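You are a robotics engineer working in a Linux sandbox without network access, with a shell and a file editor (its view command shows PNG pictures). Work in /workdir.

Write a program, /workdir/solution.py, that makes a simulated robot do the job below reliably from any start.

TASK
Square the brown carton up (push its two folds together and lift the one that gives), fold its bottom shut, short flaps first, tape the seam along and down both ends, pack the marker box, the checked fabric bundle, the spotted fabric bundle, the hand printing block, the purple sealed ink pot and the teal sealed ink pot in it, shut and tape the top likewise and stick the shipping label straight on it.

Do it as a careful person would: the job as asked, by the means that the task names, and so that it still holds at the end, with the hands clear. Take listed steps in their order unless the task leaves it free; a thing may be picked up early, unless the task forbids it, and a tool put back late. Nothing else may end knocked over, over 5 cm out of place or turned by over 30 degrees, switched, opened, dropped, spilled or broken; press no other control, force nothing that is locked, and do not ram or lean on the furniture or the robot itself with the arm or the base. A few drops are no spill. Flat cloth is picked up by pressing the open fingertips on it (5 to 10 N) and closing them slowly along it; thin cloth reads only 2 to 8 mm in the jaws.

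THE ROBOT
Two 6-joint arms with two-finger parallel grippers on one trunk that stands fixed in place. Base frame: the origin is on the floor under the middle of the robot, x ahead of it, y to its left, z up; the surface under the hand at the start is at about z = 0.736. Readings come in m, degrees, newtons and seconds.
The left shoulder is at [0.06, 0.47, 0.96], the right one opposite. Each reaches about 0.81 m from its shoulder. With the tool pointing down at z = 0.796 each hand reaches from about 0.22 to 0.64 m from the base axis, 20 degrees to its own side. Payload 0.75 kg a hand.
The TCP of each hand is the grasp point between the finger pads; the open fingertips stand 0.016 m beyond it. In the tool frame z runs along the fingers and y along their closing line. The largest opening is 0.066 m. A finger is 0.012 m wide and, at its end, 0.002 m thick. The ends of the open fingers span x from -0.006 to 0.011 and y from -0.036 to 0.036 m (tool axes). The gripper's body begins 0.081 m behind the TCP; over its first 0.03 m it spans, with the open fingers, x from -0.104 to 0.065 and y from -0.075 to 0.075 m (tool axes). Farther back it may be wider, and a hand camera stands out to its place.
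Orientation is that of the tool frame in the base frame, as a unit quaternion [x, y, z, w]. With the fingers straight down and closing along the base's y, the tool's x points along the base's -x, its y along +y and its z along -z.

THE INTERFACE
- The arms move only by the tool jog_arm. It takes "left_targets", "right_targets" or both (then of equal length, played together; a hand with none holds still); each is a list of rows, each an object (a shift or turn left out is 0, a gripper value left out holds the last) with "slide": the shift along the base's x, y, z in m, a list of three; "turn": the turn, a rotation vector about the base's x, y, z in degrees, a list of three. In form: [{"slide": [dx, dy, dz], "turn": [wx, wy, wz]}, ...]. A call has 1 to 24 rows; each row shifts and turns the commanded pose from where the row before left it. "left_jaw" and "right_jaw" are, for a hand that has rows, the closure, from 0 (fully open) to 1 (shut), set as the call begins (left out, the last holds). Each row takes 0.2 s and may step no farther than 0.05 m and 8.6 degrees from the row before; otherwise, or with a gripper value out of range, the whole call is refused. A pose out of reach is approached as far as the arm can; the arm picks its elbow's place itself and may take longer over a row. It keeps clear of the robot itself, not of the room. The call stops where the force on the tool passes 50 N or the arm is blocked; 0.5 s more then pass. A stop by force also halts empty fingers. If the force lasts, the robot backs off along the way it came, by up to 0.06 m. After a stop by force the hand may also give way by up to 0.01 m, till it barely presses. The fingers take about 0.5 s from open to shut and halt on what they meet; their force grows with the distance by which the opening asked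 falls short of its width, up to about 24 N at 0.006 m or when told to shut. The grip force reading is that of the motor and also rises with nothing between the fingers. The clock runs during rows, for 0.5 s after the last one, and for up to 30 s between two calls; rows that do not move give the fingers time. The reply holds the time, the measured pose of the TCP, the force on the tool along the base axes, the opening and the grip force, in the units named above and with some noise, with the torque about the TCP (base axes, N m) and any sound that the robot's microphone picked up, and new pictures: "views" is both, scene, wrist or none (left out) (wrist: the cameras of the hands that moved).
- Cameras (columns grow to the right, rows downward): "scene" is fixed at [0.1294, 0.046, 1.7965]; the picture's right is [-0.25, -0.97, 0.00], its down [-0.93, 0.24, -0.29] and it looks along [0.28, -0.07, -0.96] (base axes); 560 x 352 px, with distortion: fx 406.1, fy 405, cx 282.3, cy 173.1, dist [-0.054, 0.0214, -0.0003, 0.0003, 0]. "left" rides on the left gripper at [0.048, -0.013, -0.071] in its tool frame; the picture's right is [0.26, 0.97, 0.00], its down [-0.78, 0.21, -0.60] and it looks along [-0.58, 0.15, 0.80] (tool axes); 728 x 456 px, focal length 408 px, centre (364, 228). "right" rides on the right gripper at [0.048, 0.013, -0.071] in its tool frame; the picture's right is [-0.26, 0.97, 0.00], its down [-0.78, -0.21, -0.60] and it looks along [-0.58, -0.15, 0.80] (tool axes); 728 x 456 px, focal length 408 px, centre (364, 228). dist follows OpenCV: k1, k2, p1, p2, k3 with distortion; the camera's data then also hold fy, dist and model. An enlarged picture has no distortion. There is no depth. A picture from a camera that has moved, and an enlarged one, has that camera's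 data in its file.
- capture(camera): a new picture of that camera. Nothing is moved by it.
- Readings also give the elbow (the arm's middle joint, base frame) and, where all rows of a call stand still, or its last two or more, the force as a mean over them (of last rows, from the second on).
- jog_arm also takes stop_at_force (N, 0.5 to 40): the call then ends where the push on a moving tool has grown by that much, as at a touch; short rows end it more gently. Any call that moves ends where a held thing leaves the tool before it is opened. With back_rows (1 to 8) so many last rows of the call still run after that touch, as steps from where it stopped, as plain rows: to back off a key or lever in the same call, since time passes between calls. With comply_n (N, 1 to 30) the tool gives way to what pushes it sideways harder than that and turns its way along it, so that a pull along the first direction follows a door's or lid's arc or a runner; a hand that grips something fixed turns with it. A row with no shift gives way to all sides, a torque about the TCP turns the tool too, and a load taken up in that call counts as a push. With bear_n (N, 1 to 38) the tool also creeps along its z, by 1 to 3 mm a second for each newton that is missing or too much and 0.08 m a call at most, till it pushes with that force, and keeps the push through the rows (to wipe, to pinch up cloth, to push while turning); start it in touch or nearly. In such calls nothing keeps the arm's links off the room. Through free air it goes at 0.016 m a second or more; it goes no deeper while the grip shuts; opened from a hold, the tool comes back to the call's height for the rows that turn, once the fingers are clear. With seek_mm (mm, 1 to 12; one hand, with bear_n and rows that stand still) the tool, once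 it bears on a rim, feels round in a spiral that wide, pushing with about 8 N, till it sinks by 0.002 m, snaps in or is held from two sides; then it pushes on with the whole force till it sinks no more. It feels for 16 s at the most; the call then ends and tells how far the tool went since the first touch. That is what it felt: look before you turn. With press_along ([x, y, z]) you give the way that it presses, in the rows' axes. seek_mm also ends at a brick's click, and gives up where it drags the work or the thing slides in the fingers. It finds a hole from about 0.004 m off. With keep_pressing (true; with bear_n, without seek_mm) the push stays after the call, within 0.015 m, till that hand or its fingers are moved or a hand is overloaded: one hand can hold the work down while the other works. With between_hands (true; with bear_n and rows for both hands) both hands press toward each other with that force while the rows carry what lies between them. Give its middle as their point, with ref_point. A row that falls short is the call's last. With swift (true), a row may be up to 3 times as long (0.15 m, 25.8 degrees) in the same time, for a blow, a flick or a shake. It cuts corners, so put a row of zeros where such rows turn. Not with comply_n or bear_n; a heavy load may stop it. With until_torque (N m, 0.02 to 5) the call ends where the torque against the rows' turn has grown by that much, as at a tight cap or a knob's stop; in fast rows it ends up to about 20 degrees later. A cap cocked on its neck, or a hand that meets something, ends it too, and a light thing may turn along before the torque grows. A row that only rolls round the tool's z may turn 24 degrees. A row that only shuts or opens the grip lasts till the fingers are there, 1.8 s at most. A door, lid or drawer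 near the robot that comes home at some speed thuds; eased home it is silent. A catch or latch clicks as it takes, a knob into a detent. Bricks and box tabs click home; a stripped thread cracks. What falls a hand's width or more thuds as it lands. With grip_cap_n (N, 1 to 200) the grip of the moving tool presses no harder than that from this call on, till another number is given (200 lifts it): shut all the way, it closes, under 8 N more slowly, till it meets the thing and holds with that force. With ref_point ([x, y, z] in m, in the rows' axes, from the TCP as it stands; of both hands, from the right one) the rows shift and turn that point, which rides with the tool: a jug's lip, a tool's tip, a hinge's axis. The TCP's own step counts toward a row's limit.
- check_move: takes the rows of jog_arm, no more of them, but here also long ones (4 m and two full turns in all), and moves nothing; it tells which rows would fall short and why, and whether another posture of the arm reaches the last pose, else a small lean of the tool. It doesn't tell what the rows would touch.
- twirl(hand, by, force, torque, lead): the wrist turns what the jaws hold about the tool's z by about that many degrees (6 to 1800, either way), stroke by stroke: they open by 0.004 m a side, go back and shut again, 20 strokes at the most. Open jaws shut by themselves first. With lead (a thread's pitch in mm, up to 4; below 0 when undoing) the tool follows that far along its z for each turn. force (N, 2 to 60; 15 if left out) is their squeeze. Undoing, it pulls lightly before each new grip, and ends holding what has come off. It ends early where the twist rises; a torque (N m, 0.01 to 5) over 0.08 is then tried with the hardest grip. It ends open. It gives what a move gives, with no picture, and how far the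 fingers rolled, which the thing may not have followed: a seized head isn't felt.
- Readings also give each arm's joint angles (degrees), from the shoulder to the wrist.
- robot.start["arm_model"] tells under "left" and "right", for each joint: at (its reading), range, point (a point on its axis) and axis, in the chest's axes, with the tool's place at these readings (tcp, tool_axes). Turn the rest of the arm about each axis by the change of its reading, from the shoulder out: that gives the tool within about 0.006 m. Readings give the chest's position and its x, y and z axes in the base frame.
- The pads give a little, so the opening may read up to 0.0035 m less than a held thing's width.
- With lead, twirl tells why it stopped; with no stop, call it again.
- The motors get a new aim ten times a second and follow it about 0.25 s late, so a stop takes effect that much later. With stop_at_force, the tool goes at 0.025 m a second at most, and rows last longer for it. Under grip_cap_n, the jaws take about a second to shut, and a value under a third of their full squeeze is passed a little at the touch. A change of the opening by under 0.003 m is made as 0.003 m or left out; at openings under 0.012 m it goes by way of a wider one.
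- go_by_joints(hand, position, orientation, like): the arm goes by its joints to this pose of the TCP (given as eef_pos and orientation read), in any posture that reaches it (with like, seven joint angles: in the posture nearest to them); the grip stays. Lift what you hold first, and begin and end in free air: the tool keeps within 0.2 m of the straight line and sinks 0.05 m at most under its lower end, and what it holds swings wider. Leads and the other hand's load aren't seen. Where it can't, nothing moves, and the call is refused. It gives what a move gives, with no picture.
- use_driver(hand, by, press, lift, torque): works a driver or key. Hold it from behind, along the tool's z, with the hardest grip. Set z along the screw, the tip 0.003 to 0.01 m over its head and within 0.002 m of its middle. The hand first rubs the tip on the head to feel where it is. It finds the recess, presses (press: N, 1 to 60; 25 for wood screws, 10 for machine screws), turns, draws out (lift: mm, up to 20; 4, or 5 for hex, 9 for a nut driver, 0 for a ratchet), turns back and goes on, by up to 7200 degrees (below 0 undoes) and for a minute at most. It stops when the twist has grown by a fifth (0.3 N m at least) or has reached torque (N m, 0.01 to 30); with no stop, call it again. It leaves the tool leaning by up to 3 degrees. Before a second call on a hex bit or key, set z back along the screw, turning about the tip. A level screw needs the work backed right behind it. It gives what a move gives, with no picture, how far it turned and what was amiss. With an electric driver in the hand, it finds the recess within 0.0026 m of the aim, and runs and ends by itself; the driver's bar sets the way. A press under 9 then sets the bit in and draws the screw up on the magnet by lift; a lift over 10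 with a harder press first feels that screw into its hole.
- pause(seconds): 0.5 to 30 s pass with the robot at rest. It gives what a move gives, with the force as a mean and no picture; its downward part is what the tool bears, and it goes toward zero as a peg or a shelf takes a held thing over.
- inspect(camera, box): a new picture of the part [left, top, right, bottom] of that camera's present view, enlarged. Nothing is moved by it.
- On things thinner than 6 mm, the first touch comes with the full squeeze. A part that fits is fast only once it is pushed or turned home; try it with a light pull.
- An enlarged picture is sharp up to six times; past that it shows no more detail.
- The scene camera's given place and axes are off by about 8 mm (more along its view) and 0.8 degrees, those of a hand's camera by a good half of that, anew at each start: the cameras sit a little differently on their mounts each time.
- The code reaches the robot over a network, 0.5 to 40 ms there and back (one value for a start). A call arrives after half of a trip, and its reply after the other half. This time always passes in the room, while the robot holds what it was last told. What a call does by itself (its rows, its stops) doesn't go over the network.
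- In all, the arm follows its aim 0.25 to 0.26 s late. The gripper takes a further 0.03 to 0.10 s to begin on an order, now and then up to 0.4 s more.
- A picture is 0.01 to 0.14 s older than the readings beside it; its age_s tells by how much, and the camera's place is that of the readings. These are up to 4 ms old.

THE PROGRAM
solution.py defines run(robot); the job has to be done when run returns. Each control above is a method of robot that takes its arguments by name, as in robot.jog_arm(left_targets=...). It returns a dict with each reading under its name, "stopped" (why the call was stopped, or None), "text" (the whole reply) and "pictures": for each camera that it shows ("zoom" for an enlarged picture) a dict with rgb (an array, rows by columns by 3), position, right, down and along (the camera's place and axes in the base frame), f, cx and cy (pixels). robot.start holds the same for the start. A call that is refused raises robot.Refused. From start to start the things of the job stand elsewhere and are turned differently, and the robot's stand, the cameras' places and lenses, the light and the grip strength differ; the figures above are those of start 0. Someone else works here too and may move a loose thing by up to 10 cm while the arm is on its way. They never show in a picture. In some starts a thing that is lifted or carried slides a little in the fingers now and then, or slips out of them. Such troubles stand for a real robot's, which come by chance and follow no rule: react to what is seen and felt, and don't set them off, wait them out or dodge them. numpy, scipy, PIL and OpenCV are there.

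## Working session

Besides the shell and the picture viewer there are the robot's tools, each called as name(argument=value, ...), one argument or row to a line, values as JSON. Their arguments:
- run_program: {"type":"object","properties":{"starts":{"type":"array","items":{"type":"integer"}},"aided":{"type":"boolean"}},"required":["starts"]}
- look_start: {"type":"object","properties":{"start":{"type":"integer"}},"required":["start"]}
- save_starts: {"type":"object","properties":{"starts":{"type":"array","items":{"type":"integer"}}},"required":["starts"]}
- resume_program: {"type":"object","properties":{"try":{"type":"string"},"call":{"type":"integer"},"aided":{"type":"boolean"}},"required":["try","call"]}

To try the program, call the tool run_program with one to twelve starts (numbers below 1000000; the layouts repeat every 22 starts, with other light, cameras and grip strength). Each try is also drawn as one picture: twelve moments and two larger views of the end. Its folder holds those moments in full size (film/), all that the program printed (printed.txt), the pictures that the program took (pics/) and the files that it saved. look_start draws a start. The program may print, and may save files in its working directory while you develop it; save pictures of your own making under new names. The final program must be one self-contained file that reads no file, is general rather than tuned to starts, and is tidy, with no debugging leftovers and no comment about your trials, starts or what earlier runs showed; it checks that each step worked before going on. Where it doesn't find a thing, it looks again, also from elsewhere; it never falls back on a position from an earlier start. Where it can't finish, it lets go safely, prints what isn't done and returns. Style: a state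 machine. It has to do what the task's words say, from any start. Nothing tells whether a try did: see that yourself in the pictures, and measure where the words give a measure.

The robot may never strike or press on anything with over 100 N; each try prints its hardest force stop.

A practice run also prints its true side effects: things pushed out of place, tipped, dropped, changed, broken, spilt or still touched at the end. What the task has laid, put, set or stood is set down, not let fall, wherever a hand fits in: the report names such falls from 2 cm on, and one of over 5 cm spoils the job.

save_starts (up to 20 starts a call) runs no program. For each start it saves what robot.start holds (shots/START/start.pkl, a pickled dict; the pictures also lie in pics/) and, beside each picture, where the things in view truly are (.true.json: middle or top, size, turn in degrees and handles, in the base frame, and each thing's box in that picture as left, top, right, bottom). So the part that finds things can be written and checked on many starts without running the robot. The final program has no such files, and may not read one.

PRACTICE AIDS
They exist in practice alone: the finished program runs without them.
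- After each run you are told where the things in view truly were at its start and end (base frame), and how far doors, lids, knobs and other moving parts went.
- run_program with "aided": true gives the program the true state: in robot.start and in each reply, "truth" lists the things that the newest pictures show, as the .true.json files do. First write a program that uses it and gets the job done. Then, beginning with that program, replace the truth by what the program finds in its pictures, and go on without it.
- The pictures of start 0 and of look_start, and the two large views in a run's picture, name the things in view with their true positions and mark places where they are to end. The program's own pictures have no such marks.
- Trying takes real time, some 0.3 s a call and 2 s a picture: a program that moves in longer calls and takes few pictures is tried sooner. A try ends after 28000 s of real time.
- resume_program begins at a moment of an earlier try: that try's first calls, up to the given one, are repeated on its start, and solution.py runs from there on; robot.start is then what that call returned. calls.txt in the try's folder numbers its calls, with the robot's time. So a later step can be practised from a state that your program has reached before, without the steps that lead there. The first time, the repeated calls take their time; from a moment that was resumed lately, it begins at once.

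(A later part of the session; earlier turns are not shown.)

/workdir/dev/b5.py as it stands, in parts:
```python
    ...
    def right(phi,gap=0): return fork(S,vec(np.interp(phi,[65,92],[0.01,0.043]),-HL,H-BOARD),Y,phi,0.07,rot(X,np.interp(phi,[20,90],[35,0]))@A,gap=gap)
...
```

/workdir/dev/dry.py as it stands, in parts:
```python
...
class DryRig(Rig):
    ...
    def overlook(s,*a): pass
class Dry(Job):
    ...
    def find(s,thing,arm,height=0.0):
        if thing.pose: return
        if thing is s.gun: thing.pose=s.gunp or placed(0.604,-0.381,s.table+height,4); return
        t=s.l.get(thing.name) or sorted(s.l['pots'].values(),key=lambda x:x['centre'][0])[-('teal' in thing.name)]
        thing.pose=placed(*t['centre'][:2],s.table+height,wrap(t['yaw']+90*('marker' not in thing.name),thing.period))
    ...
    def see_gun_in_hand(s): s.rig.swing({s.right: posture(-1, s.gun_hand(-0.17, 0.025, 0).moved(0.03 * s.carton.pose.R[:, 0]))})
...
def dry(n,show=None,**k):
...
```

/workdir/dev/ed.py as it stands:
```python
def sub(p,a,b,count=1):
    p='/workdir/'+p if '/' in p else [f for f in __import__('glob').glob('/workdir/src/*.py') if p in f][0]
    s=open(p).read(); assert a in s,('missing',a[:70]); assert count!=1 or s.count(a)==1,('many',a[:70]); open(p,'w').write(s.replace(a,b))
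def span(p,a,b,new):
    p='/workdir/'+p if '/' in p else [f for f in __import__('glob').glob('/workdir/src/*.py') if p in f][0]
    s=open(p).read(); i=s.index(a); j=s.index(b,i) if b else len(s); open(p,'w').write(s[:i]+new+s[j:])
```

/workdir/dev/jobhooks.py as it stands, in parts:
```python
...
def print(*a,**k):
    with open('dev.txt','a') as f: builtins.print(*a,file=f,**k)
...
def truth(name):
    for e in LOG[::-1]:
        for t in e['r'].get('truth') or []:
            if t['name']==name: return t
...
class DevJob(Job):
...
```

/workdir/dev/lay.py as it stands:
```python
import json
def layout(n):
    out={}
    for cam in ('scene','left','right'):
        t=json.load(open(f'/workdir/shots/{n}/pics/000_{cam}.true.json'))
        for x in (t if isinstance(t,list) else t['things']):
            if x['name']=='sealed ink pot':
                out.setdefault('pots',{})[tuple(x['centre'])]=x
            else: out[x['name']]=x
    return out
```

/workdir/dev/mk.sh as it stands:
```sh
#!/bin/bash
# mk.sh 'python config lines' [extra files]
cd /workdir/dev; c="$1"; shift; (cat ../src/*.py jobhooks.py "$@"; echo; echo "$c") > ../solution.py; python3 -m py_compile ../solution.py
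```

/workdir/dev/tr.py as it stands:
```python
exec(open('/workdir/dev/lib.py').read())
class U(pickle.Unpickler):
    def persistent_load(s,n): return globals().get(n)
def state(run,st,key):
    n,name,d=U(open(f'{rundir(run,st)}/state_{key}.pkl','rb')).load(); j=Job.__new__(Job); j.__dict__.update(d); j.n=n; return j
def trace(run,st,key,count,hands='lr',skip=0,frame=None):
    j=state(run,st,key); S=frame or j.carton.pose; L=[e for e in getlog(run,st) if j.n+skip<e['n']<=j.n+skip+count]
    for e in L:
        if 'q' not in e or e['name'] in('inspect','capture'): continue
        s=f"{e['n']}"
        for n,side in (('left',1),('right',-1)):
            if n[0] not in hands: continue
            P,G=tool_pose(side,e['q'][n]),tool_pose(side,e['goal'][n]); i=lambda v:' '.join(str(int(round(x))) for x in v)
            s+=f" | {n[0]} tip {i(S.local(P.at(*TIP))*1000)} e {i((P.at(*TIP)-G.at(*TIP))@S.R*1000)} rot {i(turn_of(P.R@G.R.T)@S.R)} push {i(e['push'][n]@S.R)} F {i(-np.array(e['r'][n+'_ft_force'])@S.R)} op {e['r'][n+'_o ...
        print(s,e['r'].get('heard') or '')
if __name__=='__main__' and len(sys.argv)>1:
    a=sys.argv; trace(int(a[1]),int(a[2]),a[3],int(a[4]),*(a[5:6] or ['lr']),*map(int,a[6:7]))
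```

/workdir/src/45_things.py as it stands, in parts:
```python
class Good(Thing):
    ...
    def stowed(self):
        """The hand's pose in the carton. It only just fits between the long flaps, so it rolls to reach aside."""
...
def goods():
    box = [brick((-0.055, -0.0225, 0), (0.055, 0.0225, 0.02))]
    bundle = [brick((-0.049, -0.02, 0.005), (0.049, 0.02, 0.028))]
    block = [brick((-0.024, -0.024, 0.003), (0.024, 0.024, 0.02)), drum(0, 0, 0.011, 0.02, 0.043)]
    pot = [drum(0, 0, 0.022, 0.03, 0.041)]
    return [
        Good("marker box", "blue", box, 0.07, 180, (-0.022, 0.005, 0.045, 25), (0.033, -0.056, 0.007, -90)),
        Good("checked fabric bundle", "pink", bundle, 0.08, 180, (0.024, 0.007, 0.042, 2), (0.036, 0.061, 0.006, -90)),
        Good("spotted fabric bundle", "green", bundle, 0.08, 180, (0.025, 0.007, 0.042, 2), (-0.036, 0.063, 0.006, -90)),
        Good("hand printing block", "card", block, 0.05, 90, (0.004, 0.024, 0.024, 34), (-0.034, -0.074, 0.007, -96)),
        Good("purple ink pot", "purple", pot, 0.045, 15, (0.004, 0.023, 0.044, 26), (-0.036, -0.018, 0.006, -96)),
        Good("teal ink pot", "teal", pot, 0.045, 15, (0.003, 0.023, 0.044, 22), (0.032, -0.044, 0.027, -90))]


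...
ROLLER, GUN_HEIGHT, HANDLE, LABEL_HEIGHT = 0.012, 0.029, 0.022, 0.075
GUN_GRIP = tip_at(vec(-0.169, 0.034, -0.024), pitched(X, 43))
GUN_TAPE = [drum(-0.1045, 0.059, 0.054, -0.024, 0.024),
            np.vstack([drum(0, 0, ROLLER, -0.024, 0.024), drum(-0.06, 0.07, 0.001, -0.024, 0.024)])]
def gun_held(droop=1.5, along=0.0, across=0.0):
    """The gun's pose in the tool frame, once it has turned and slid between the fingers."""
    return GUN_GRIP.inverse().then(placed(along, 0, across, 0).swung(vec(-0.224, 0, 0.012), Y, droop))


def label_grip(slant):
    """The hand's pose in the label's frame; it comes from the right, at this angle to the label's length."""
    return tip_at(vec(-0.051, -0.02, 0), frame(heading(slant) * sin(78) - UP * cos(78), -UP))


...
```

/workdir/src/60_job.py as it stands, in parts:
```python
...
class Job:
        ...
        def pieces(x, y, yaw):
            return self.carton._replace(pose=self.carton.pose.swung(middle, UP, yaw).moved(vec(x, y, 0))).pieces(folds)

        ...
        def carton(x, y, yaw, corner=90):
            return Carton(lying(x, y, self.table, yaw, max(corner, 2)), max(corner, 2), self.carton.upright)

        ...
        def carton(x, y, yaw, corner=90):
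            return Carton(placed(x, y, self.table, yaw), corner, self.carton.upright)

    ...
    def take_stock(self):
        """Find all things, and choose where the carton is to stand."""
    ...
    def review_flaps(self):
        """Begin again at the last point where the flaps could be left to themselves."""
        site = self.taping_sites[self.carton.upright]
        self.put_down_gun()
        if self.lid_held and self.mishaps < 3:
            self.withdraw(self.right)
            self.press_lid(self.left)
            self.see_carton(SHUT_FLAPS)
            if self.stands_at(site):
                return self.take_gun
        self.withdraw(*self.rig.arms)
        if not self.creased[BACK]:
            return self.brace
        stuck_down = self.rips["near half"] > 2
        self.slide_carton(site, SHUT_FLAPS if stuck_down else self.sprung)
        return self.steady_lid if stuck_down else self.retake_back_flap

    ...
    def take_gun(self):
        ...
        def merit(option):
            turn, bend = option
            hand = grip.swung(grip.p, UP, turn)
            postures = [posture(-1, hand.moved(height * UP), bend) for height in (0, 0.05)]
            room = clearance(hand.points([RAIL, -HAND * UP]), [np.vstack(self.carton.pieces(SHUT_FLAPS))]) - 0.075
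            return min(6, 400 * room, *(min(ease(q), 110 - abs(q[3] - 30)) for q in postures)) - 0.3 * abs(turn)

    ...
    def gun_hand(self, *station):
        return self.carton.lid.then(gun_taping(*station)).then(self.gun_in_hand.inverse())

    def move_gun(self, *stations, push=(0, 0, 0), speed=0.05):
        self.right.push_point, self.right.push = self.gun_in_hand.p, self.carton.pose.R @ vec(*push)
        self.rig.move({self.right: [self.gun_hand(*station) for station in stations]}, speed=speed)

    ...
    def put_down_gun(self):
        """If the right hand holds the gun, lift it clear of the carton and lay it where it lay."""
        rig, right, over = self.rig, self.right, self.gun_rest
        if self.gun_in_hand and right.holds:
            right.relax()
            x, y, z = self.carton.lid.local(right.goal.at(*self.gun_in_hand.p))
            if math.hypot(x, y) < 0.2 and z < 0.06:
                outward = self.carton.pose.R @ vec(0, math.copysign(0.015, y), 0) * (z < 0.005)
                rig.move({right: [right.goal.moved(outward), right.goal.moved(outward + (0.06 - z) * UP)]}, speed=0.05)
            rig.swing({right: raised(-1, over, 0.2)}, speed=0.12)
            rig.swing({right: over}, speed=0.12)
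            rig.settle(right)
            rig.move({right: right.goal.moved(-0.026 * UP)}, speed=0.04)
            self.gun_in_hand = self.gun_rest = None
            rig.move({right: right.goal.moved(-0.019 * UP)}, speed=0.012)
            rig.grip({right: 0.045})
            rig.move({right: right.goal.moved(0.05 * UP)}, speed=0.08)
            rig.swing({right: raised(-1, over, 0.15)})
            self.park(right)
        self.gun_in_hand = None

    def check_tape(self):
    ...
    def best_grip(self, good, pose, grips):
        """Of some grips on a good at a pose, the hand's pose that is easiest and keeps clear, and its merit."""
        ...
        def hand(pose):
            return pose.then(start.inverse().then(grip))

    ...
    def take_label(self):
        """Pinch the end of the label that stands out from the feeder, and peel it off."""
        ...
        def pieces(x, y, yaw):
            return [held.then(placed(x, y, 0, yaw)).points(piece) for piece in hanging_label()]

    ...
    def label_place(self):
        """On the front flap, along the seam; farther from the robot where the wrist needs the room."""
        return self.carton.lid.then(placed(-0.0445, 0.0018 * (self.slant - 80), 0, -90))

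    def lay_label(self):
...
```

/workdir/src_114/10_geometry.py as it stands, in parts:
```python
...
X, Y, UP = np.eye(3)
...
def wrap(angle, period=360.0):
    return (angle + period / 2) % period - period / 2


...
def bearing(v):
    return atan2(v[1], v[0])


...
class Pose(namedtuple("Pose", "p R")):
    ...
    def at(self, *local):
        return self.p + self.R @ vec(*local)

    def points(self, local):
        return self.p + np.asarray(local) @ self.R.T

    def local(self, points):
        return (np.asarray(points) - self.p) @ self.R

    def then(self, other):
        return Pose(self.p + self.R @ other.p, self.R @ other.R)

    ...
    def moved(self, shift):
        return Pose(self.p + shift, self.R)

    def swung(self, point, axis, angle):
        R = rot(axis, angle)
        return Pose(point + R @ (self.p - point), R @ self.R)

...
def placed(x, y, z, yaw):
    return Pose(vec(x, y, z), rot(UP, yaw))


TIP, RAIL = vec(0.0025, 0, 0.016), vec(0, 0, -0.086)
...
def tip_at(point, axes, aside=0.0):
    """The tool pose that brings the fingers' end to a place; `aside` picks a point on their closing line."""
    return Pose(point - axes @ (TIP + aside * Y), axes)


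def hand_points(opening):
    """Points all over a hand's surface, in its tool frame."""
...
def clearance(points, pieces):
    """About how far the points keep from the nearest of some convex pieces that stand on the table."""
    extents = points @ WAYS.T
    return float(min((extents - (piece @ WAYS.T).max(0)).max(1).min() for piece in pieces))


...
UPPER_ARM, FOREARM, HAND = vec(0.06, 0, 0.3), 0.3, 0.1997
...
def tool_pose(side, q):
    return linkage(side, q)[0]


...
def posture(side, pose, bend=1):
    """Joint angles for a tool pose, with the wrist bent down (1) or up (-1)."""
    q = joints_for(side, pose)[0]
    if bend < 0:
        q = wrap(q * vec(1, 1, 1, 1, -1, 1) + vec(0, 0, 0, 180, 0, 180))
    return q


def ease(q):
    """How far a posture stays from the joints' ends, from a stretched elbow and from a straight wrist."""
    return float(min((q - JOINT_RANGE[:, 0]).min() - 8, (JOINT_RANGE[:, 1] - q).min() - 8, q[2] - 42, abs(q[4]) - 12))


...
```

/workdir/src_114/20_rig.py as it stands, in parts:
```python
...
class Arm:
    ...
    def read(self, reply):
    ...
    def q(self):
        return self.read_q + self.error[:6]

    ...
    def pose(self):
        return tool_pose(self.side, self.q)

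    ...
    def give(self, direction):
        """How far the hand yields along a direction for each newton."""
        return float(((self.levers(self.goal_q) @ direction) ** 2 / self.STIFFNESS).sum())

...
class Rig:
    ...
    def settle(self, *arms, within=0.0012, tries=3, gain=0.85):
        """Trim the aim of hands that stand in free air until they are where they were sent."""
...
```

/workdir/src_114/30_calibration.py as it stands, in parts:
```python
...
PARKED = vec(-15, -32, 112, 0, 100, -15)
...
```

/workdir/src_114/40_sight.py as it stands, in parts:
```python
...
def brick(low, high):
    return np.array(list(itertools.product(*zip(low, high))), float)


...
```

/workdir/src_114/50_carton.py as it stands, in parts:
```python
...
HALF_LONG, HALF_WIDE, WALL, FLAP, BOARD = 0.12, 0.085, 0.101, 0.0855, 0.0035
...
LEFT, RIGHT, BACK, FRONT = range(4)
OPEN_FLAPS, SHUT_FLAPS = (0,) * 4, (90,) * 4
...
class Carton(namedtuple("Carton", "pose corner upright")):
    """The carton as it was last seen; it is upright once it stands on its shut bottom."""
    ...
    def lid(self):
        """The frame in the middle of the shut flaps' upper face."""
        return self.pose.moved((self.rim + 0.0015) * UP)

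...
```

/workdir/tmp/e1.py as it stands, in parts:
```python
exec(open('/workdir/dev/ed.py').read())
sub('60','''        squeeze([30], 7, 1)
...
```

resume_program(
  try="114_start7",
  call=95,
  aided=true,
)

```text
start 7: the program ran to its end; ended at 207 s after 60 calls; force stops 0; side effects: kit carton back bottom is still touched; picture: runs/120_start7/film.png
truly, at the start (base frame, m): brown carton middle [0.445, 0.024, 0.74], turned -93.0 degrees; marker box middle [0.631, 0.24, 0.748], turned -97.0 degrees; brown carton inside top [0.4, 0.026, 0.826], turned -93.0 degrees; checked fabric bundle middle [0.379, 0.318, 0.754], turned -88.0 degrees; spotted fabric bundle middle [0.524, 0.31, 0.754], turned -88.0 degrees; hand printing block middle [0.529, 0.21, 0.759], turned -85.0 degrees; sealed ink pot middle [0.349, 0.219, 0.758], turned -73.0 degrees; sealed ink pot middle [0.439, 0.215, 0.758], turned -73.0 degrees; shipping label middle [0.413, -0.515, 0.813], turned -93.0 degrees; brown carton back bottom flap middle [0.342, -0.141, 0.75], turned to 0.0 degrees (shut 90.0, open 0.0); brown carton back wall middle [0.436, -0.146, 0.75], turned to 178.0 degrees (shut 90.0, open 0.0); brown carton front bottom flap middle [0.351, 0.029, 0.74], turned to 0.0 degrees (shut 90.0, open 0.0); brown carton left bottom flap middle [0.357, 0.064, 0.747], turned to 0.0 degrees (shut 90.0, open 0.0); brown carton left wall middle [0.446, 0.059, 0.747], turned to 2.0 degrees (shut 90.0, open 0.0); brown carton back top flap middle [0.53, -0.15, 0.75], turned to 0.0 degrees (shut 90.0, open 0.0); brown carton front top flap middle [0.538, 0.019, 0.74], turned to 0.0 degrees (shut 90.0, open 0.0)
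truly, at the end (base frame, m): brown carton middle [0.376, 0.038, 0.876], turned -95.0 degrees; marker box middle [0.631, 0.24, 0.748], turned -97.0 degrees; brown carton inside top [0.464, 0.032, 0.919], turned -95.0 degrees; checked fabric bundle middle [0.379, 0.318, 0.754], turned -88.0 degrees; spotted fabric bundle middle [0.524, 0.31, 0.754], turned -88.0 degrees; hand printing block middle [0.529, 0.21, 0.759], turned -85.0 degrees; sealed ink pot middle [0.349, 0.219, 0.758], turned -73.0 degrees; sealed ink pot middle [0.439, 0.215, 0.758], turned -73.0 degrees; shipping label middle [0.413, -0.515, 0.813], turned -93.0 degrees; brown carton back bottom flap middle [0.476, -0.104, 0.97], turned to -2.2 degrees (shut 90.0, open 0.0); brown carton right bottom flap middle [0.414, -0.154, 0.968], turned to -1.5 degrees (shut 90.0, open 0.0); brown carton back wall middle [0.472, -0.105, 0.876], turned to 142.5 degrees (shut 90.0, open 0.0); brown carton right wall middle [0.413, -0.154, 0.878], turned to 37.5 degrees (shut 90.0, open 0.0); brown carton right top flap middle [0.412, -0.155, 0.788], turned to 1.3 degrees (shut 90.0, open 0.0); brown carton back top flap middle [0.47, -0.106, 0.782], turned to 0.4 degrees (shut 90.0, open 0.0); brown carton front bottom flap middle [0.378, 0.039, 0.97], turned to 0.0 degrees (shut 90.0, open 0.0)
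truly, parts that move: brown carton back bottom flap turns from 90 (shut) to 0 (open) degrees: 0 at the start, -11.2 to 0 on the way, -2.2 at the end; brown carton back wall turns from 90 (shut) to 0 (open) degrees: 178 at the start, 85.6 to 178 on the way, 142.5 at the end; brown carton front bottom flap turns from 90 (shut) to 0 (open) degrees: 0 at the start, 0 to 0 on the way, 0 at the end; brown carton left bottom flap turns from 90 (shut) to 0 (open) degrees: 0 at the start, -0.1 to 0.2 on the way, 0.2 at the end; brown carton left wall turns from 90 (shut) to 0 (open) degrees: 2 at the start, 2 to 94.4 on the way, 37.5 at the end; brown carton back top flap turns from 90 (shut) to 0 (open) degrees: 0 at the start, -1 to 0.4 on the way, 0.4 at the end; brown carton front top flap turns from 90 (shut) to 0 (open) degrees: 0 at the start, 0 to 0 on the way, 0 at the end; brown carton left top flap turns from 90 (shut) to 0 (open) degrees: 0 at the start, 0 to 0.3 on the way, 0.3 at the end
```

```bash
cd /workdir && cut -c1-170 runs/120_start7/dev.txt; cat dev/dryall.py; wc -l dev/dry.py; grep -n "def hand_points" -A14 src/10_geometry.py; grep -n "def clearance" -A8 src/*.py
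```

```text
('114_start7', 'stand_up', 'review_tube')
== 95 review_tube t=126 k=1.10
      card 0.95 table 0.015== 98 line_up1 t=127 k=1.10
      card 0.97 table 0.009   99  seen [ 0.611 -0.043] 2 th 2/None err [ 3.  0. -1.] 1.8 t0 
    cc [-1.4 -0.   0. ]
   table seen 0.7377 felt 0.7375 0.7377 edge 0.259 -2
== 115 square_up1 t=151 k=1.10
      card 0.96 table 0.014   139  seen [ 0.598 -0.053] 0 th 25/None err [-3. -0. -1.] 0.2 t0 
       
== 140 stand_up t=182 k=1.10
    cc [ 0.4  0.1 -0.1]
      card 0.91 table 0.014   155  seen [ 0.425 -0.035] -5 th 38/38 err [-0. -3. -2.] 0.4 t91 
== 155 crease_walls t=207 k=1.10
end 155
exec(open('/workdir/dev/dry.py').read())
class D2(Dry):
    def see_carton(s,*a,**k):
        if sys._getframe(1).f_code.co_name=='crease_walls': s.carton=s.carton.sheared(88)
    def grip_good(s,g):
        Job.grip_good(s,g); s.g0=g
    def withdraw(s,*a):
        if sys._getframe(1).f_code.co_name=='draw_good_near':
            g=s.goods[0]; g.pose=s.left.goal.then(s.g0.inverse().then(g.pose))
        Job.withdraw(s,*a)
import re
for n in range(20):
    j=D2(n); state=j.take_stock; k=0
    while state and k<90:
        name=state.__name__; k+=1
        try: state=state()
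        except Trouble as e: print(n,name,'TROUBLE',e); state=None
        r=j.report(name)
        if any(int(x)<38 for x in re.findall(r'q2 (\d+)',r)) or any(int(x)<3 for x in re.findall(r'rng (-?\d+)',r)) or any(int(x)>9 for x in re.findall(r'jump (\d+)',r)) or name in sys.argv[2:] and str(n) in sys.argv[1].split(','): print(n,r)
    if j.stages: print(n,'LEFT',j.stages[0])
    if k>=90: print(n,'LOOP',name)
print('done')
62 dev/dry.py
137:def hand_points(opening):
138-    """Points all over a hand's surface, in its tool frame."""
139-    points = []
140-    for side, back in itertools.product((1, -1), np.linspace(0, 0.09, 10)):
141-        wide, thick = np.interp(back, [0, 0.065], [0.006, 0.027]), np.interp(back, [0, 0.06], [0.002, 0.027])
142-        points += [(TIP[0] + x, side * (opening / 2 + y), back) for x in (-wide, 0, wide) for y in (0, thick)]
143-    points += itertools.product((-0.018, 0.018), np.linspace(-0.075, 0.075, 11), (0.09, 0.114))
144-    for x, back in ((0.04, 0.086), (0.064, 0.086), (0.064, 0.108), (-0.05, 0.11), (-0.078, 0.11), (-0.106, 0.112), (-0.115, 0.133)):
145-        points += [(x, y, back) for y in (-0.024, 0, 0.024)]
146-    return np.array(points) * vec(1, 1, -1) + TIP * UP
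147-
148-
149-def clearance(points, pieces):
150-    """About how far the points keep from the nearest of some convex pieces that stand on the table."""
151-    extents = points @ WAYS.T
src/10_geometry.py:149:def clearance(points, pieces):
src/10_geometry.py-150-    """About how far the points keep from the nearest of some convex pieces that stand on the table."""
src/10_geometry.py-151-    extents = points @ WAYS.T
src/10_geometry.py-152-    return float(min((extents - (piece @ WAYS.T).max(0)).max(1).min() for piece in pieces))
src/10_geometry.py-153-
src/10_geometry.py-154-
src/10_geometry.py-155-# -------------------------------------------------------------- kinematics
src/10_geometry.py-156-# Joint vectors leave out the fixed third joint. `side` is 1 for the left arm and -1 for the right.
src/10_geometry.py-157-
```

```bash
cd /workdir && cat dev/dry.py | cut -c1-220; cat dev/cv.py | cut -c1-200
```

```text
exec(open('/workdir/dev/lib.py').read());exec(open('/workdir/dev/lay.py').read())
def lab(*a): pass
class DryRig(Rig):
    def __init__(s):
        s.left,s.right=s.arms=Arm('left',1),Arm('right',-1); s.trace=[]; s.reply={}; s.sounds=Counter(); s.time=0
        for a in s.arms: a.read_q=PARKED.copy(); a.reading=a.pose; a.rest(); a.opening=WIDE
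    def play(s,tracks,jaws=None,**o):
        for a,op in (jaws or {}).items(): a.opening=op
        n=len(next(iter(tracks.values()))); s.time+=0.2*n+0.5
        for i in range(n):
            for a,t in tracks.items():
                jump=np.abs(t[i]-a.goal_q).max(); a.goal_q=a.read_q=np.array(t[i]); s.trace.append((a.side,a.goal_q,jump,s.left.goal_q,s.right.goal_q,a.opening))
    def go_by_joints(s,a,q): a.goal_q=a.read_q=np.array(q); s.time+=2
    def heard(s,x): return True
    def look(s,a): pass
    def overlook(s,*a): pass
class Dry(Job):
    def __init__(s,n,edge=0.27,gun=None):
        global Rig
        keep=Rig; Rig=lambda r:DryRig(); Job.__init__(s,None); Rig=keep
        l=s.l=layout(n); c=l['brown carton']; s.table=s.left.table=s.right.table=c['foot_top_z'][0]; yaw=c['yaw']+90
        m=np.array(c['centre'])-heading(yaw+90)*HALF_WIDE; s.carton=Carton(lying(*m[:2],s.table,yaw,2),2,False); G=pickle.load(open("/workdir/tmp/guns.pkl","rb"))[n]; s.edge=placed(*G["edge"]); s.gunp=gun or placed(*(G["
    def find(s,thing,arm,height=0.0):
        if thing.pose: return
        if thing is s.gun: thing.pose=s.gunp or placed(0.604,-0.381,s.table+height,4); return
        t=s.l.get(thing.name) or sorted(s.l['pots'].values(),key=lambda x:x['centre'][0])[-('teal' in thing.name)]
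        thing.pose=placed(*t['centre'][:2],s.table+height,wrap(t['yaw']+90*('marker' not in thing.name),thing.period))
    def confirm(s,*a): pass
    def confirm_carton(s,*a): pass
    def check_label(s): s.end_stage()
    def check_tape(s): s.end_stage(); return s.take_label if s.carton.upright else s.turn_straight
    def see_label_in_hand(s): return label_grip(s.slant)
    def see_lying_carton(s,middle,corner=90): s.carton=Carton(lying(*middle[:2],s.table,0,corner),corner,s.carton.upright)
    def see_carton(s,*a,**k): pass
    def see_flat_carton(s): pass
    def squeeze(s,st,*a,**k):
        Job.squeeze(s,st,*a); c=(st[-1]+(2,))[2]; return math.sqrt(0.24**2+0.17**2+2*0.24*0.17*cos(c))
    def feel_table(s,p): pass
    def check_pinch(s,a): pass
    def check_gun(s): pass
    def check_good(s): pass
    def see_gun_in_hand(s): s.rig.swing({s.right: posture(-1, s.gun_hand(-0.17, 0.025, 0).moved(0.03 * s.carton.pose.R[:, 0]))})
    def lay_tape(s,n,a,b,*t): s.move_gun(a,b)
    def see_which_way_up(s):
        s.carton=s.carton._replace(upright=True); s.see_lying_carton(vec(0.3435,-0.05,0)); return s.stand_up
    def report(s,name):
        o=f'{name:14s} t={s.rig.time:.0f}'
        for side in (1,-1):
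            T=[t for t in s.rig.trace if t[0]==side]
            if T:
                Q=np.array([t[1] for t in T]); W=np.array([linkage(side,q)[2][3] for q in Q]); m=min((Q-JOINT_RANGE[:,0]).min(),(JOINT_RANGE[:,1]-Q).min()); low=W[W[:,0]<0.2]
                o+=f" | {'LR'[side<0]} q2 {Q[:,2].min():.0f} q4 {Q[np.abs(Q[:,4]).argmin(),4]:.0f} rng {m:.0f} jump {max(t[2] for t in T):.0f}"+(f" wrist {low[low[:,2].argmin()].round(2)}" if len(low) and low[:,2].min()<
        s.rig.trace=[]; return o
def dry(n,show=None,**k):
    j=Dry(n,**k); state=j.take_stock
    while state:
        name=state.__name__
        try: state=state()
        except Trouble as e: print(n,name,'TROUBLE',e); state=None
        r=j.report(name)
        if show is None or name in show: print(n,r)
    return j
exec(open('/workdir/dev/tr.py').read().replace("__name__=='__main__'","False"))
def hand_parts(op,skip=0.0):
    P={}
    for s in (1,-1):
        pts=[]
        for d in (skip,0.06,0.065,0.09):
            w,t=np.interp(d,[0,0.065],[0.006,0.027]),np.interp(d,[0,0.06],[0.002,0.027])
            pts+=[(0.0025*(1-d/0.09)+x,s*(op/2+y),d) for x in (-w,w) for y in (0,t)]
        P['f+' if s>0 else 'f-']=pts
    P['rail']=brick((-0.018,-0.075,0.09),(0.018,0.075,0.114)); P['cam']=brick((0.03,-0.026,0.086),(0.064,0.026,0.108))
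    P['block']=[(x,y,d) for x,d in ((-0.106,0.112),(-0.115,0.133),(-0.075,0.152),(-0.03,0.125),(-0.03,0.15)) for y in (-0.024,0.024)]
    P['wrist']=brick((-0.038,-0.032,0.114),(0.03,0.032,0.24))
    return {k:np.array(v,float)*vec(1,1,-1)+TIP*UP for k,v in P.items()}
_c=np.array([heading(a) for a in range(0,360,3)]); _r=np.random.default_rng(0).normal(size=(500,3))
DIRS=np.vstack([_c,_c[:,[2,0,1]],_c[:,[1,2,0]],_r/np.linalg.norm(_r,axis=1)[:,None]])
def cgap(A,B,R=np.eye(3)):
    U=DIRS@R.T; return ((A@U.T).min(0)-(B@U.T).max(0)).max()
def carton_parts(c,folds):
    P={}
    for n,f,a in zip('LRBF',c.flaps,folds):
        ax=lambda a:np.column_stack([f.axis,f.outward(a),np.cross(f.axis,f.outward(a))])
        if a is not None: P[n]=(f.sheet(a,FLAP),ax(a))
        P[n+'w']=(f.sheet(0,-c.pose.local(f.hinge)[2]),ax(0))
    return P
def worst(pose,op,parts,skip=0.02,ignore=()):
    H={k:pose.points(v) for k,v in hand_parts(op,skip).items()}; best=(9,'')
    for n,(B,R) in parts.items():
        U=DIRS@R.T; m=(B@U.T).max(0)
        for k,A in H.items():
            if k+n in ignore or k[0]+n in ignore: continue
            g=((A@U.T).min(0)-m).max()
            if g<best[0]: best=(g,k+n)
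    return best
def w(*a,**k): g,n=worst(*a,**k); return f'{g*1000:.0f}{n}'
```

```bash
cd /workdir && cat > tmp/e2.py <<'EOF'
exec(open('/workdir/dev/ed.py').read())
sub('45','''GUN_GRIP = tip_at(''','''FEEDER = [brick((-0.034, -0.059, -LABEL_HEIGHT), (0.086, 0.059, 0)), brick((-0.057, -0.038, -0.005), (0, 0.038, 0))]
GUN_GRIP = tip_at(''')
sub('60','''            room = clearance(hand.points([RAIL, -HAND * UP]), [np.vstack(self.carton.pieces(SHUT_FLAPS))]) - 0.075
''','''            room = min(clearance(hand.points([RAIL, -HAND * UP]), [np.vstack(self.carton.pieces(SHUT_FLAPS))]) - 0.075,
                       clearance(hand.points(hand_points(0.045)), map(self.label.pose.points, FEEDER)))
''')
sub('60','''            self.gun_in_hand = self.gun_rest = None
''','''            self.gun_in_hand = None
''')
sub('60','''        if not self.creased[BACK]:
            return self.brace
''','''        if self.rips.pop("far end", 0):
            return self.check_tape
        if not self.creased[BACK]:
            return self.brace
''')
sub('60','''        return self.carton.lid.then(placed(-0.0445, 0.0018 * (self.slant - 80), 0, -90))
''','''        place = self.carton.lid.then(placed(-0.0445, 0, 0, -90))
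        lack = 0.185 - place.then(label_grip(self.slant)).at(0, 0, -HAND)[0]
        return place.moved(np.clip(lack / place.R[0, 0], 0, 0.05) * place.R[:, 0])
''')
EOF
python3 tmp/e2.py; cat > tmp/f1.py <<'EOF'
exec(open('/workdir/dev/dry.py').read())
for n in range(20):
    j=Dry(n); j.take_stock(); o=f'{n} '
    for up in (0,1):
        j.carton=Carton(j.taping_sites[up],90,bool(up)); j.gun_rest=None; j.right.goal_q=j.right.read_q=PARKED.copy()
        j.take_gun(); h=tool_pose(-1,j.gun_rest).moved(-0.05*UP); g=j.gun.pose.then(GUN_GRIP)
        o+=f"turn {wrap(bearing(h.R[:,2])-bearing(g.R[:,2])):.0f} feeder {clearance(h.points(hand_points(0.045)), map(j.label.pose.points, FEEDER))*1000:.0f} carton {clearance(h.points(hand_points(0.045)), [np.vstack(j.carton.pieces(SHUT_FLAPS))])*1000:.0f} | "
    j.right.goal_q=j.right.read_q=PARKED.copy(); j.take_label(); p=j.label_place
    print(o,'slant',j.slant,'shift',round(-j.carton.lid.local(p.p)[1],3),'old',round(-0.0018*(j.slant-80),3),'wrist',p.then(label_grip(j.slant)).at(0,0,-HAND).round(3))
EOF
python3 tmp/f1.py
```

```text
0 turn 0 feeder 10 carton 113 | turn 0 feeder 10 carton 121 |  slant 80 shift 0.021 old -0.0 wrist [ 0.185 -0.207  0.887]
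1 turn 0 feeder 10 carton 76 | turn 0 feeder 10 carton 85 |  slant 80 shift 0.021 old -0.0 wrist [ 0.185 -0.207  0.885]
2 turn 0 feeder 10 carton 96 | turn 0 feeder 10 carton 105 |  slant 80 shift 0.021 old -0.0 wrist [ 0.185 -0.207  0.885]
3 turn -8 feeder 48 carton 28 | turn -8 feeder 48 carton 37 |  slant 80 shift 0.021 old -0.0 wrist [ 0.185 -0.207  0.892]
4 turn -2 feeder 55 carton 55 | turn -2 feeder 55 carton 63 |  slant 65 shift 0.05 old 0.027 wrist [ 0.178 -0.179  0.882]
5 turn 0 feeder 10 carton 108 | turn 0 feeder 10 carton 116 |  slant 80 shift 0.021 old -0.0 wrist [ 0.185 -0.207  0.884]
6 turn 0 feeder 10 carton 125 | turn 0 feeder 10 carton 133 |  slant 80 shift 0.021 old -0.0 wrist [ 0.185 -0.207  0.888]
7 turn 0 feeder 10 carton 130 | turn 0 feeder 10 carton 138 |  slant 80 shift 0.021 old -0.0 wrist [ 0.185 -0.207  0.889]
8 turn 0 feeder 10 carton 45 | turn 0 feeder 10 carton 53 |  slant 80 shift 0.021 old -0.0 wrist [ 0.185 -0.207  0.894]
9 turn 0 feeder 71 carton 47 | turn 0 feeder 71 carton 55 |  slant 80 shift 0.021 old -0.0 wrist [ 0.185 -0.207  0.883]
10 turn 0 feeder 60 carton 118 | turn 0 feeder 60 carton 126 |  slant 80 shift 0.021 old -0.0 wrist [ 0.185 -0.207  0.888]
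11 turn 0 feeder 64 carton 95 | turn 0 feeder 64 carton 104 |  slant 80 shift 0.021 old -0.0 wrist [ 0.185 -0.207  0.883]
12 turn -0 feeder 26 carton 73 | turn -0 feeder 26 carton 81 |  slant 80 shift 0.021 old -0.0 wrist [ 0.185 -0.207  0.886]
13 turn -8 feeder 33 carton 27 | turn -12 feeder 36 carton 46 |  slant 80 shift 0.0 old -0.0 wrist [ 0.189 -0.185  0.893]
14 turn -2 feeder 61 carton 40 | turn -2 feeder 61 carton 49 |  slant 80 shift 0.021 old -0.0 wrist [ 0.185 -0.207  0.881]
15 turn -2 feeder 10 carton 151 | turn -2 feeder 10 carton 159 |  slant 80 shift 0.021 old -0.0 wrist [ 0.185 -0.207  0.886]
16 turn 0 feeder 10 carton 107 | turn 0 feeder 10 carton 115 |  slant 80 shift 0.021 old -0.0 wrist [ 0.185 -0.207  0.884]
17 turn 0 feeder 45 carton 144 | turn 0 feeder 45 carton 153 |  slant 70 shift 0.049 old 0.018 wrist [ 0.185 -0.195  0.885]
18 turn -2 feeder 10 carton 157 | turn -2 feeder 10 carton 165 |  slant 80 shift 0.021 old -0.0 wrist [ 0.185 -0.207  0.885]
19 turn 0 feeder 10 carton 74 | turn 0 feeder 10 carton 82 |  slant 80 shift 0.021 old -0.0 wrist [ 0.185 -0.207  0.894]
```

```bash
cd /workdir && cat > tmp/f2.py <<'EOF'
exec(open('/workdir/dev/dry.py').read())
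for n in (0,1,15,18):
    j=Dry(n); j.take_stock(); g=j.gun.pose.then(GUN_GRIP); L=j.label.pose
    print(n,L.local(g.p).round(3),round(j.gun.pose.yaw-L.yaw,1),[round(clearance(g.swung(g.p,UP,t).points(hand_points(0.045)), map(L.points, FEEDER))*1000,1) for t in range(-12,13,2)],[round(ease(posture(-1,g.swung(g.p,UP,t),-1))) for t in range(-12,13,4)])
    P=L.local(g.points(hand_points(0.045))); P=P[P[:,2]<0.012]; print(P[np.argsort(P[:,1])[:3]].round(3).tolist())
EOF
python3 tmp/f2.py; grep -n "take_gun\|STOPPED\|tape g" runs/114_start18/dev.txt | cut -c1-150
```

```text
0 [-0.001  0.134 -0.057] 2.8 [19.7, 17.3, 15.0, 12.6, 10.3, 9.8, 9.8, 9.8, 9.8, 9.8, 9.8, 7.7, 4.7] [22, 22, 21, 21, 21, 21, 21]
[[-0.077, 0.055, 0.003], [-0.061, 0.056, -0.015], [-0.034, 0.057, 0.01]]
1 [ 0.003  0.134 -0.057] 4.2 [15.2, 12.8, 10.4, 9.8, 9.8, 9.8, 9.8, 9.8, 9.8, 9.8, 7.0, 4.9, 3.0] [14, 14, 13, 12, 12, 12, 12]
[[-0.071, 0.054, 0.003], [-0.055, 0.055, -0.015], [-0.029, 0.057, 0.01]]
15 [-0.003  0.127 -0.057] 6.0 [16.6, 14.5, 12.3, 10.1, 9.8, 9.8, 7.8, 5.8, 3.9, 2.2, 0.6, -1.0, -2.4] [23, 24, 24, 24, 24, 24, 24]
[[-0.074, 0.044, 0.003], [-0.058, 0.046, -0.015], [-0.032, 0.048, 0.01]]
18 [-0.001  0.125 -0.057] 4.8 [16.2, 14.2, 12.2, 10.1, 9.8, 9.5, 6.9, 4.9, 3.0, 1.3, -0.3, -1.9, -3.3] [24, 23, 23, 22, 21, 21, 21]
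[[-0.074, 0.043, 0.003], [-0.058, 0.045, -0.015], [-0.031, 0.047, 0.01]]
29:== 194 take_gun t=295 k=0.74
30:    tape g scene [-3. -3.] 0 hand [-5. -4.] 2 sh 0.79
39:== 239 take_gun1 t=366 k=0.74
40:    tape g scene [-3. -2.] 1 hand [-6. -3.] 2 sh 0.78
49:== 287 take_gun2 t=440 k=0.74
50:    tape g scene [-4. -2.] 1 hand [-6. -3.] 2 sh 0.76
159:== 754 take_gun3 t=1132 k=0.64
160:    tape g scene [-3. -2.] 0 hand [-6. -4.] 2 sh 0.74
161:766 STOPPED stopped in row 10 (right hand): the force on the tool passed its limit at 59 N (the readings are fro
162:take_gun: stopped in row 10 (right hand): the force on the tool passed its limit at 59 N (the readings are from after the stop); the commanded pos
167:== 776 take_gun4 t=1161 k=0.64
168:    tape g scene [-3. -2.] 1 hand [-6. -3.] 2 sh 0.74
169:786 STOPPED stopped in row 10 (right hand): the force on the tool passed its limit at 51 N (the readings are fro
170:take_gun: stopped in row 10 (right hand): the force on the tool passed its limit at 51 N (the readings are from after the stop); the commanded pos
175:== 796 take_gun5 t=1189 k=0.64
176:    tape g scene [-4. -2.] 1 hand [-7. -3.] 2 sh 0.73
177:806 STOPPED stopped in row 9 (right hand): the force on the tool passed its limit at 55 N (the readings are from
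178:take_gun: stopped in row 9 (right hand): the force on the tool passed its limit at 55 N (the readings are from after the stop); the commanded pose
206:== 920 take_gun6 t=1384 k=0.55
207:    tape g scene [-3. -2.] 1 hand [-6. -3.] 2 sh 0.74
208:931 STOPPED stopped in row 10 (right hand): the force on the tool passed its limit at 55 N (the readings are fro
209:take_gun: stopped in row 10 (right hand): the force on the tool passed its limit at 55 N (the readings are from after the stop); the commanded pos
```

```bash
cd /workdir && cat > tmp/f3.py <<'EOF'
exec(open('/workdir/dev/dry.py').read())
for along,lean in ((-0.022,25),(-0.004,25),(-0.004,30),(-0.004,34),(0,34)):
    o=''
    for n in range(20):
        j=Dry(n); [j.find(t,j.left) for t in j.goods]; j.find(j.gun,j.right); j.carton=Carton(placed(0.385,0,j.table,2),90,True)
        g=j.goods[0]; g.along,g.lean=along,lean
        gr=j.best_grip(g,g.pose,g.square_grips)[0]; o+=f' {max(ease(posture(1,gr)),-99):.0f}'
    st=placed(0.385,0,j.table,2).then(g.stowed()); st2=placed(0.42,0.021,j.table,2).then(g.stowed())
    pts=g.stowed().points(hand_points(0.054)); 
    print(along,lean,o,'| stow',round(ease(posture(1,st))),round(ease(posture(1,st.moved(0.12*UP+0.014*Y)))),round(ease(posture(1,st2.moved(0.12*UP+0.014*Y)))),'ymax below flap top',pts[pts[:,2]<0.19][:,1].max().round(3))
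EOF
python3 tmp/f3.py
```

```text
-0.022 25  2 5 4 -16 15 1 -9 1 12 -30 -6 2 -1 3 6 -30 2 -4 -5 4 | stow 11 25 25 ymax below flap top 0.067
-0.004 25  2 4 3 -13 14 1 -10 1 12 -30 -6 -0 -1 2 6 -30 1 -6 -6 4 | stow 12 26 25 ymax below flap top 0.049
-0.004 30  1 4 2 -18 14 0 -11 -0 11 -30 -7 0 -2 2 5 -30 0 -6 -7 3 | stow 6 19 20 ymax below flap top 0.055
-0.004 34  4 3 2 -30 14 -1 -12 -1 10 -30 -8 0 -3 2 5 -30 -1 -5 -8 2 | stow 0 13 14 ymax below flap top 0.059
0 34  4 3 2 -30 14 -1 -12 -1 10 -30 -8 0 -3 2 5 -30 -1 -6 -8 2 | stow 0 13 15 ymax below flap top 0.055
```

```bash
cd /workdir && sed -i 's/(-0.022, 0.005, 0.045, 25)/(-0.002, 0.005, 0.045, 25)/' src/45_things.py && python3 tmp/d.py '11[04]' 2>&1 | cut -c1-150; cat runs/11[5-8]_start*/printed.txt | cut -c1-330
```

```text
110 0  r..r y -132 -128 op 0.0219 0.0223 axle -0.3 cyaw 0.2 wall -0.09999999999999432 tilt -1.3 lean -5.8
110 0 1 r..r y -134 -128 op 0.0219 0.0224 axle -0.7 cyaw -0.2 wall -0.20000000000000284 tilt -3.2 lean -5.6
110 11  r..r y -135 -132 op 0.022 0.0217 axle -1.0 cyaw -1.0 wall -1.2999999999999972 tilt -2.9 lean -5.7
110 11 1 r..r y -134 -134 op 0.022 0.0217 axle -0.9 cyaw -1.4 wall -0.7000000000000028 tilt -3.0 lean -5.9
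110 17  r..r y -131 -128 op 0.0222 0.0222 axle -0.7 cyaw 0.2 wall 0.4000000000000057 tilt -4.5 lean -5.8
110 17 1 r..r y -132 -128 op 0.0222 0.0222 axle -0.8 cyaw 0.5 wall 0.29999999999999716 tilt -3.7 lean -5.7
110 4  r.r. y -125 -125 op 0.0225 0.0225 axle -0.3 cyaw -0.1 wall 1.2999999999999972 tilt -0.8 lean -6.3
110 4 1 rr.r y -125 -125 op 0.0223 0.0225 axle -0.4 cyaw 0.1 wall 1.2999999999999972 tilt 0.0 lean -6.8
114 10  r..r y -135 -133 op 0.0219 0.0219 axle -0.7 cyaw 2.0 wall -2.299999999999997 tilt -3.1 lean -5.4
114 10 1 r..r y -135 -132 op 0.0219 0.0219 axle -0.7 cyaw 0.3 wall -1.0999999999999943 tilt -3.4 lean -5.3
114 13  r... y -123 -122 op 0.0226 0.0226 axle -0.1 cyaw -0.5 wall -1.2999999999999972 tilt 0.3 lean -6.7
114 13 1 .r.. y -125 -125 op 0.0226 0.0226 axle -0.3 cyaw -1.3 wall -1.0999999999999943 tilt -0.4 lean -6.1
114 14  r.r. y -130 -130 op 0.0218 0.0218 axle -0.5 cyaw 1.1 wall -2.299999999999997 tilt -4.1 lean -5.8
114 14 1 r.r. y -135 -135 op 0.0218 0.0218 axle -0.5 cyaw 1.0 wall -1.2999999999999972 tilt -4.6 lean -5.1
114 16  rr.r y -125 -125 op 0.0224 0.0224 axle -0.6 cyaw 0.2 wall -1.4000000000000057 tilt 0.1 lean -6.7
114 16 1 r.r. y -136 -131 op 0.022 0.022 axle -0.3 cyaw 0.3 wall -1.0 tilt -3.9 lean -5.2
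114 18  .... y -129 -124 op 0.0225 0.0229 axle -0.8 cyaw 0.1 wall -2.299999999999997 tilt -4.5 lean -6.1
114 18 1 .... y -126 -122 op 0.0225 0.0229 axle -0.9 cyaw 0.1 wall -2.299999999999997 tilt -3.7 lean -6.4
114 18 2 ...r y -126 -121 op 0.0227 0.0229 axle 0.1 cyaw 0.5 wall -2.299999999999997 tilt 1.1 lean -6.3
114 19  r..r y -121 -121 op 0.0228 0.0228 axle 0.2 cyaw 0.7 wall 0.20000000000000284 tilt 1.1 lean -6.7
114 19 1 r.r. y -135 -135 op 0.0218 0.0218 axle -0.7 cyaw 0.9 wall 0.20000000000000284 tilt -3.5 lean -5.4
114 3  .rrr y -122 -122 op 0.0227 0.0227 axle -0.6 cyaw 2.0 wall -2.299999999999997 tilt 0.0 lean -6.9
114 3 1 .r.r y -122 -123 op 0.0227 0.0227 axle -0.3 cyaw -0.5 wall -0.5999999999999943 tilt 1.1 lean -6.7
114 7  r..r y -135 -134 op 0.0219 0.0219 axle -0.4 cyaw -0.0 wall -0.20000000000000284 tilt -4.0 lean -5.6
114 7 1 r..r y -134 -133 op 0.0219 0.0219 axle -1.0 cyaw -0.7 wall -0.20000000000000284 tilt -3.5 lean -5.6
 -10.0 -9.0 -8.2 -7.2 -6.1 -5.1 -4.2 -3.4 -2.4 -1.5 -0.4 0.5 1.5 2.4 3.2 4.5 5.5 6.5 7.4 8.3 9.2
 -10.1 -8.9 -8.2 -7.1 -6.1 -5.1 -4.2 -3.0 -2.0 -1.3 -0.7 0.6 1.8 2.5 3.5 4.6 5.6 6.8 7.4 8.7 9.7
 -10.0 -8.8 -7.6 -6.9 -6.1 -4.8 -3.9 -2.9 -1.9 -0.9 0.1 0.8 1.7 2.5 3.6 4.6 5.8 6.7 7.5 8.7 9.4
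 -9.9R@[  -1. -126.  -43.] -8.6 -6.9 -5.6 -4.1 -2.7 -1.1@[  -1. -120.  -37.] 0.3 1.5 2.8 4.6 5.7 7.6@[  -1. -123.  -37.] 9.0
 9.7@[  -1. -129.  -15.] 8.5 6.8 5.4 3.9 2.2 1.0@[   1. -124.  -15.] -0.8 -1.6 -3.0 -4.8 -6.3 -7.8@[   1. -123.  -15.] -9.0
```

```bash
cd /workdir && cat > tmp/f4.py <<'EOF'
exec(open('/workdir/dev/dry.py').read())
wall = -HALF_LONG - BOARD - ROLLER
for n in (0,13):
  for up in (0,1):
    j=Dry(n); j.take_stock(); j.carton=Carton(j.taping_sites[up],90,bool(up)); j.gun_in_hand=gun_held()
    for lean in (-5,-15,-25,-35):
        h=j.gun_hand(wall-0.016,-0.042,lean); q=posture(-1,h); j.right.goal_q=q; j.right.push_point=j.gun_in_hand.p
        G=h.then(j.gun_in_hand)
        print(n,up,lean,q.round(),round(ease(q)),'give',round(j.right.give(j.carton.pose.R[:,1])*1000,1),'roll low',round(G.points(GUN_TAPE[0])[:,2].min()-j.table,3), posture(-1,j.gun_hand(wall,0.02,lean)).round())
EOF
python3 tmp/f4.py
cat > dev/x_ramp.py <<'EOF'
def sweep(self):
    rig,right=self.rig,self.right
    self.see_gun_in_hand()
    wall = -HALF_LONG - BOARD - ROLLER
    self.move_gun((wall - 0.016, 0, LEAN))
    self.move_gun((wall - 0.009, -0.042, LEAN)); rig.settle(right,within=0.002,gain=0.7)
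    for z,f in PLAN:
        b=rig.sounds['rip']
        self.move_gun((wall,z,LEAN),push=f*Y,speed=0.03)
        G=right.pose.then(self.gun_in_hand); rig.overlook(G.p,0.2); t=truth('red tape gun'); c=truth('brown carton')
        builtins.print(z,f,'RIP' if rig.sounds['rip']>b else '   ',(self.carton.lid.local(G.p)*1000).round(),right.opening,(np.array(rig.reply['right_ft_force'])@self.carton.pose.R).round(1),(right.q-right.goal_q).round(1),'gun',(self.carton.lid.local(t['centre'])*1000).round(),t['tilt'],'c',(self.carton.lid.local(c['centre'])*1000).round(),c['yaw'],globals()['wall']())
DevJob.sweep=sweep
EOF
dev/mk.sh "LEAN=-5; PLAN=[(-0.042,f) for f in (0,1,2,3,4,5,6,7,8,9)]+[(z/1000,9) for z in range(-37,-1,5)]; RESUME=('114_start18','tape_near_end','sweep')" x_ramp.py
```

```text
0 0 -5 [ 23.  22.  72.  30.  49. 143.] 24 give 7.7 roll low 0.191 [ 25.  21.  62.  25.  58. 151.]
0 0 -15 [ 18.  28.  65.  40.  57. 140.] 23 give 7.3 roll low 0.178 [ 19.  26.  56.  35.  65. 149.]
0 0 -25 [ 13.  35.  58.  47.  65. 141.] 16 give 6.8 roll low 0.162 [ 14.  33.  49.  44.  72. 150.]
0 0 -35 [  9.  44.  49.  54.  73. 144.] 7 give 6.2 roll low 0.144 [ 11.  41.  42.  52.  78. 153.]
0 1 -5 [ 24.  26.  81.  38.  38. 132.] 26 give 7.6 roll low 0.109 [ 26.  22.  76.  30.  45. 142.]
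0 1 -15 [ 19.  32.  74.  46.  48. 130.] 30 give 7.4 roll low 0.096 [ 20.  28.  70.  41.  53. 139.]
0 1 -25 [ 14.  40.  66.  53.  57. 131.] 22 give 6.9 roll low 0.08 [ 15.  35.  63.  49.  61. 139.]
0 1 -35 [ 10.  48.  56.  58.  66. 134.] 14 give 6.3 roll low 0.062 [ 12.  43.  55.  55.  69. 141.]
13 0 -5 [ 19.  22.  71.  30.  50. 143.] 24 give 7.7 roll low 0.191 [ 21.  21.  61.  25.  59. 152.]
13 0 -15 [ 14.  28.  64.  39.  58. 141.] 22 give 7.3 roll low 0.178 [ 16.  27.  54.  35.  66. 150.]
13 0 -25 [  9.  35.  57.  47.  66. 142.] 15 give 6.8 roll low 0.162 [ 11.  34.  47.  44.  73. 151.]
13 0 -35 [  6.  44.  48.  54.  73. 145.] 6 give 6.2 roll low 0.144 [  7.  41.  40.  51.  78. 154.]
13 1 -5 [ 23.  29.  76.  35.  40. 136.] 28 give 7.9 roll low 0.109 [ 25.  25.  70.  28.  47. 146.]
13 1 -15 [ 18.  35.  68.  44.  49. 134.] 26 give 7.6 roll low 0.096 [ 19.  31.  63.  39.  55. 143.]
13 1 -25 [ 13.  43.  59.  51.  58. 135.] 17 give 7.1 roll low 0.08 [ 14.  38.  55.  47.  63. 143.]
13 1 -35 [  9.  52.  48.  56.  67. 138.] 6 give 6.5 roll low 0.062 [ 11.  46.  47.  54.  70. 145.]
```

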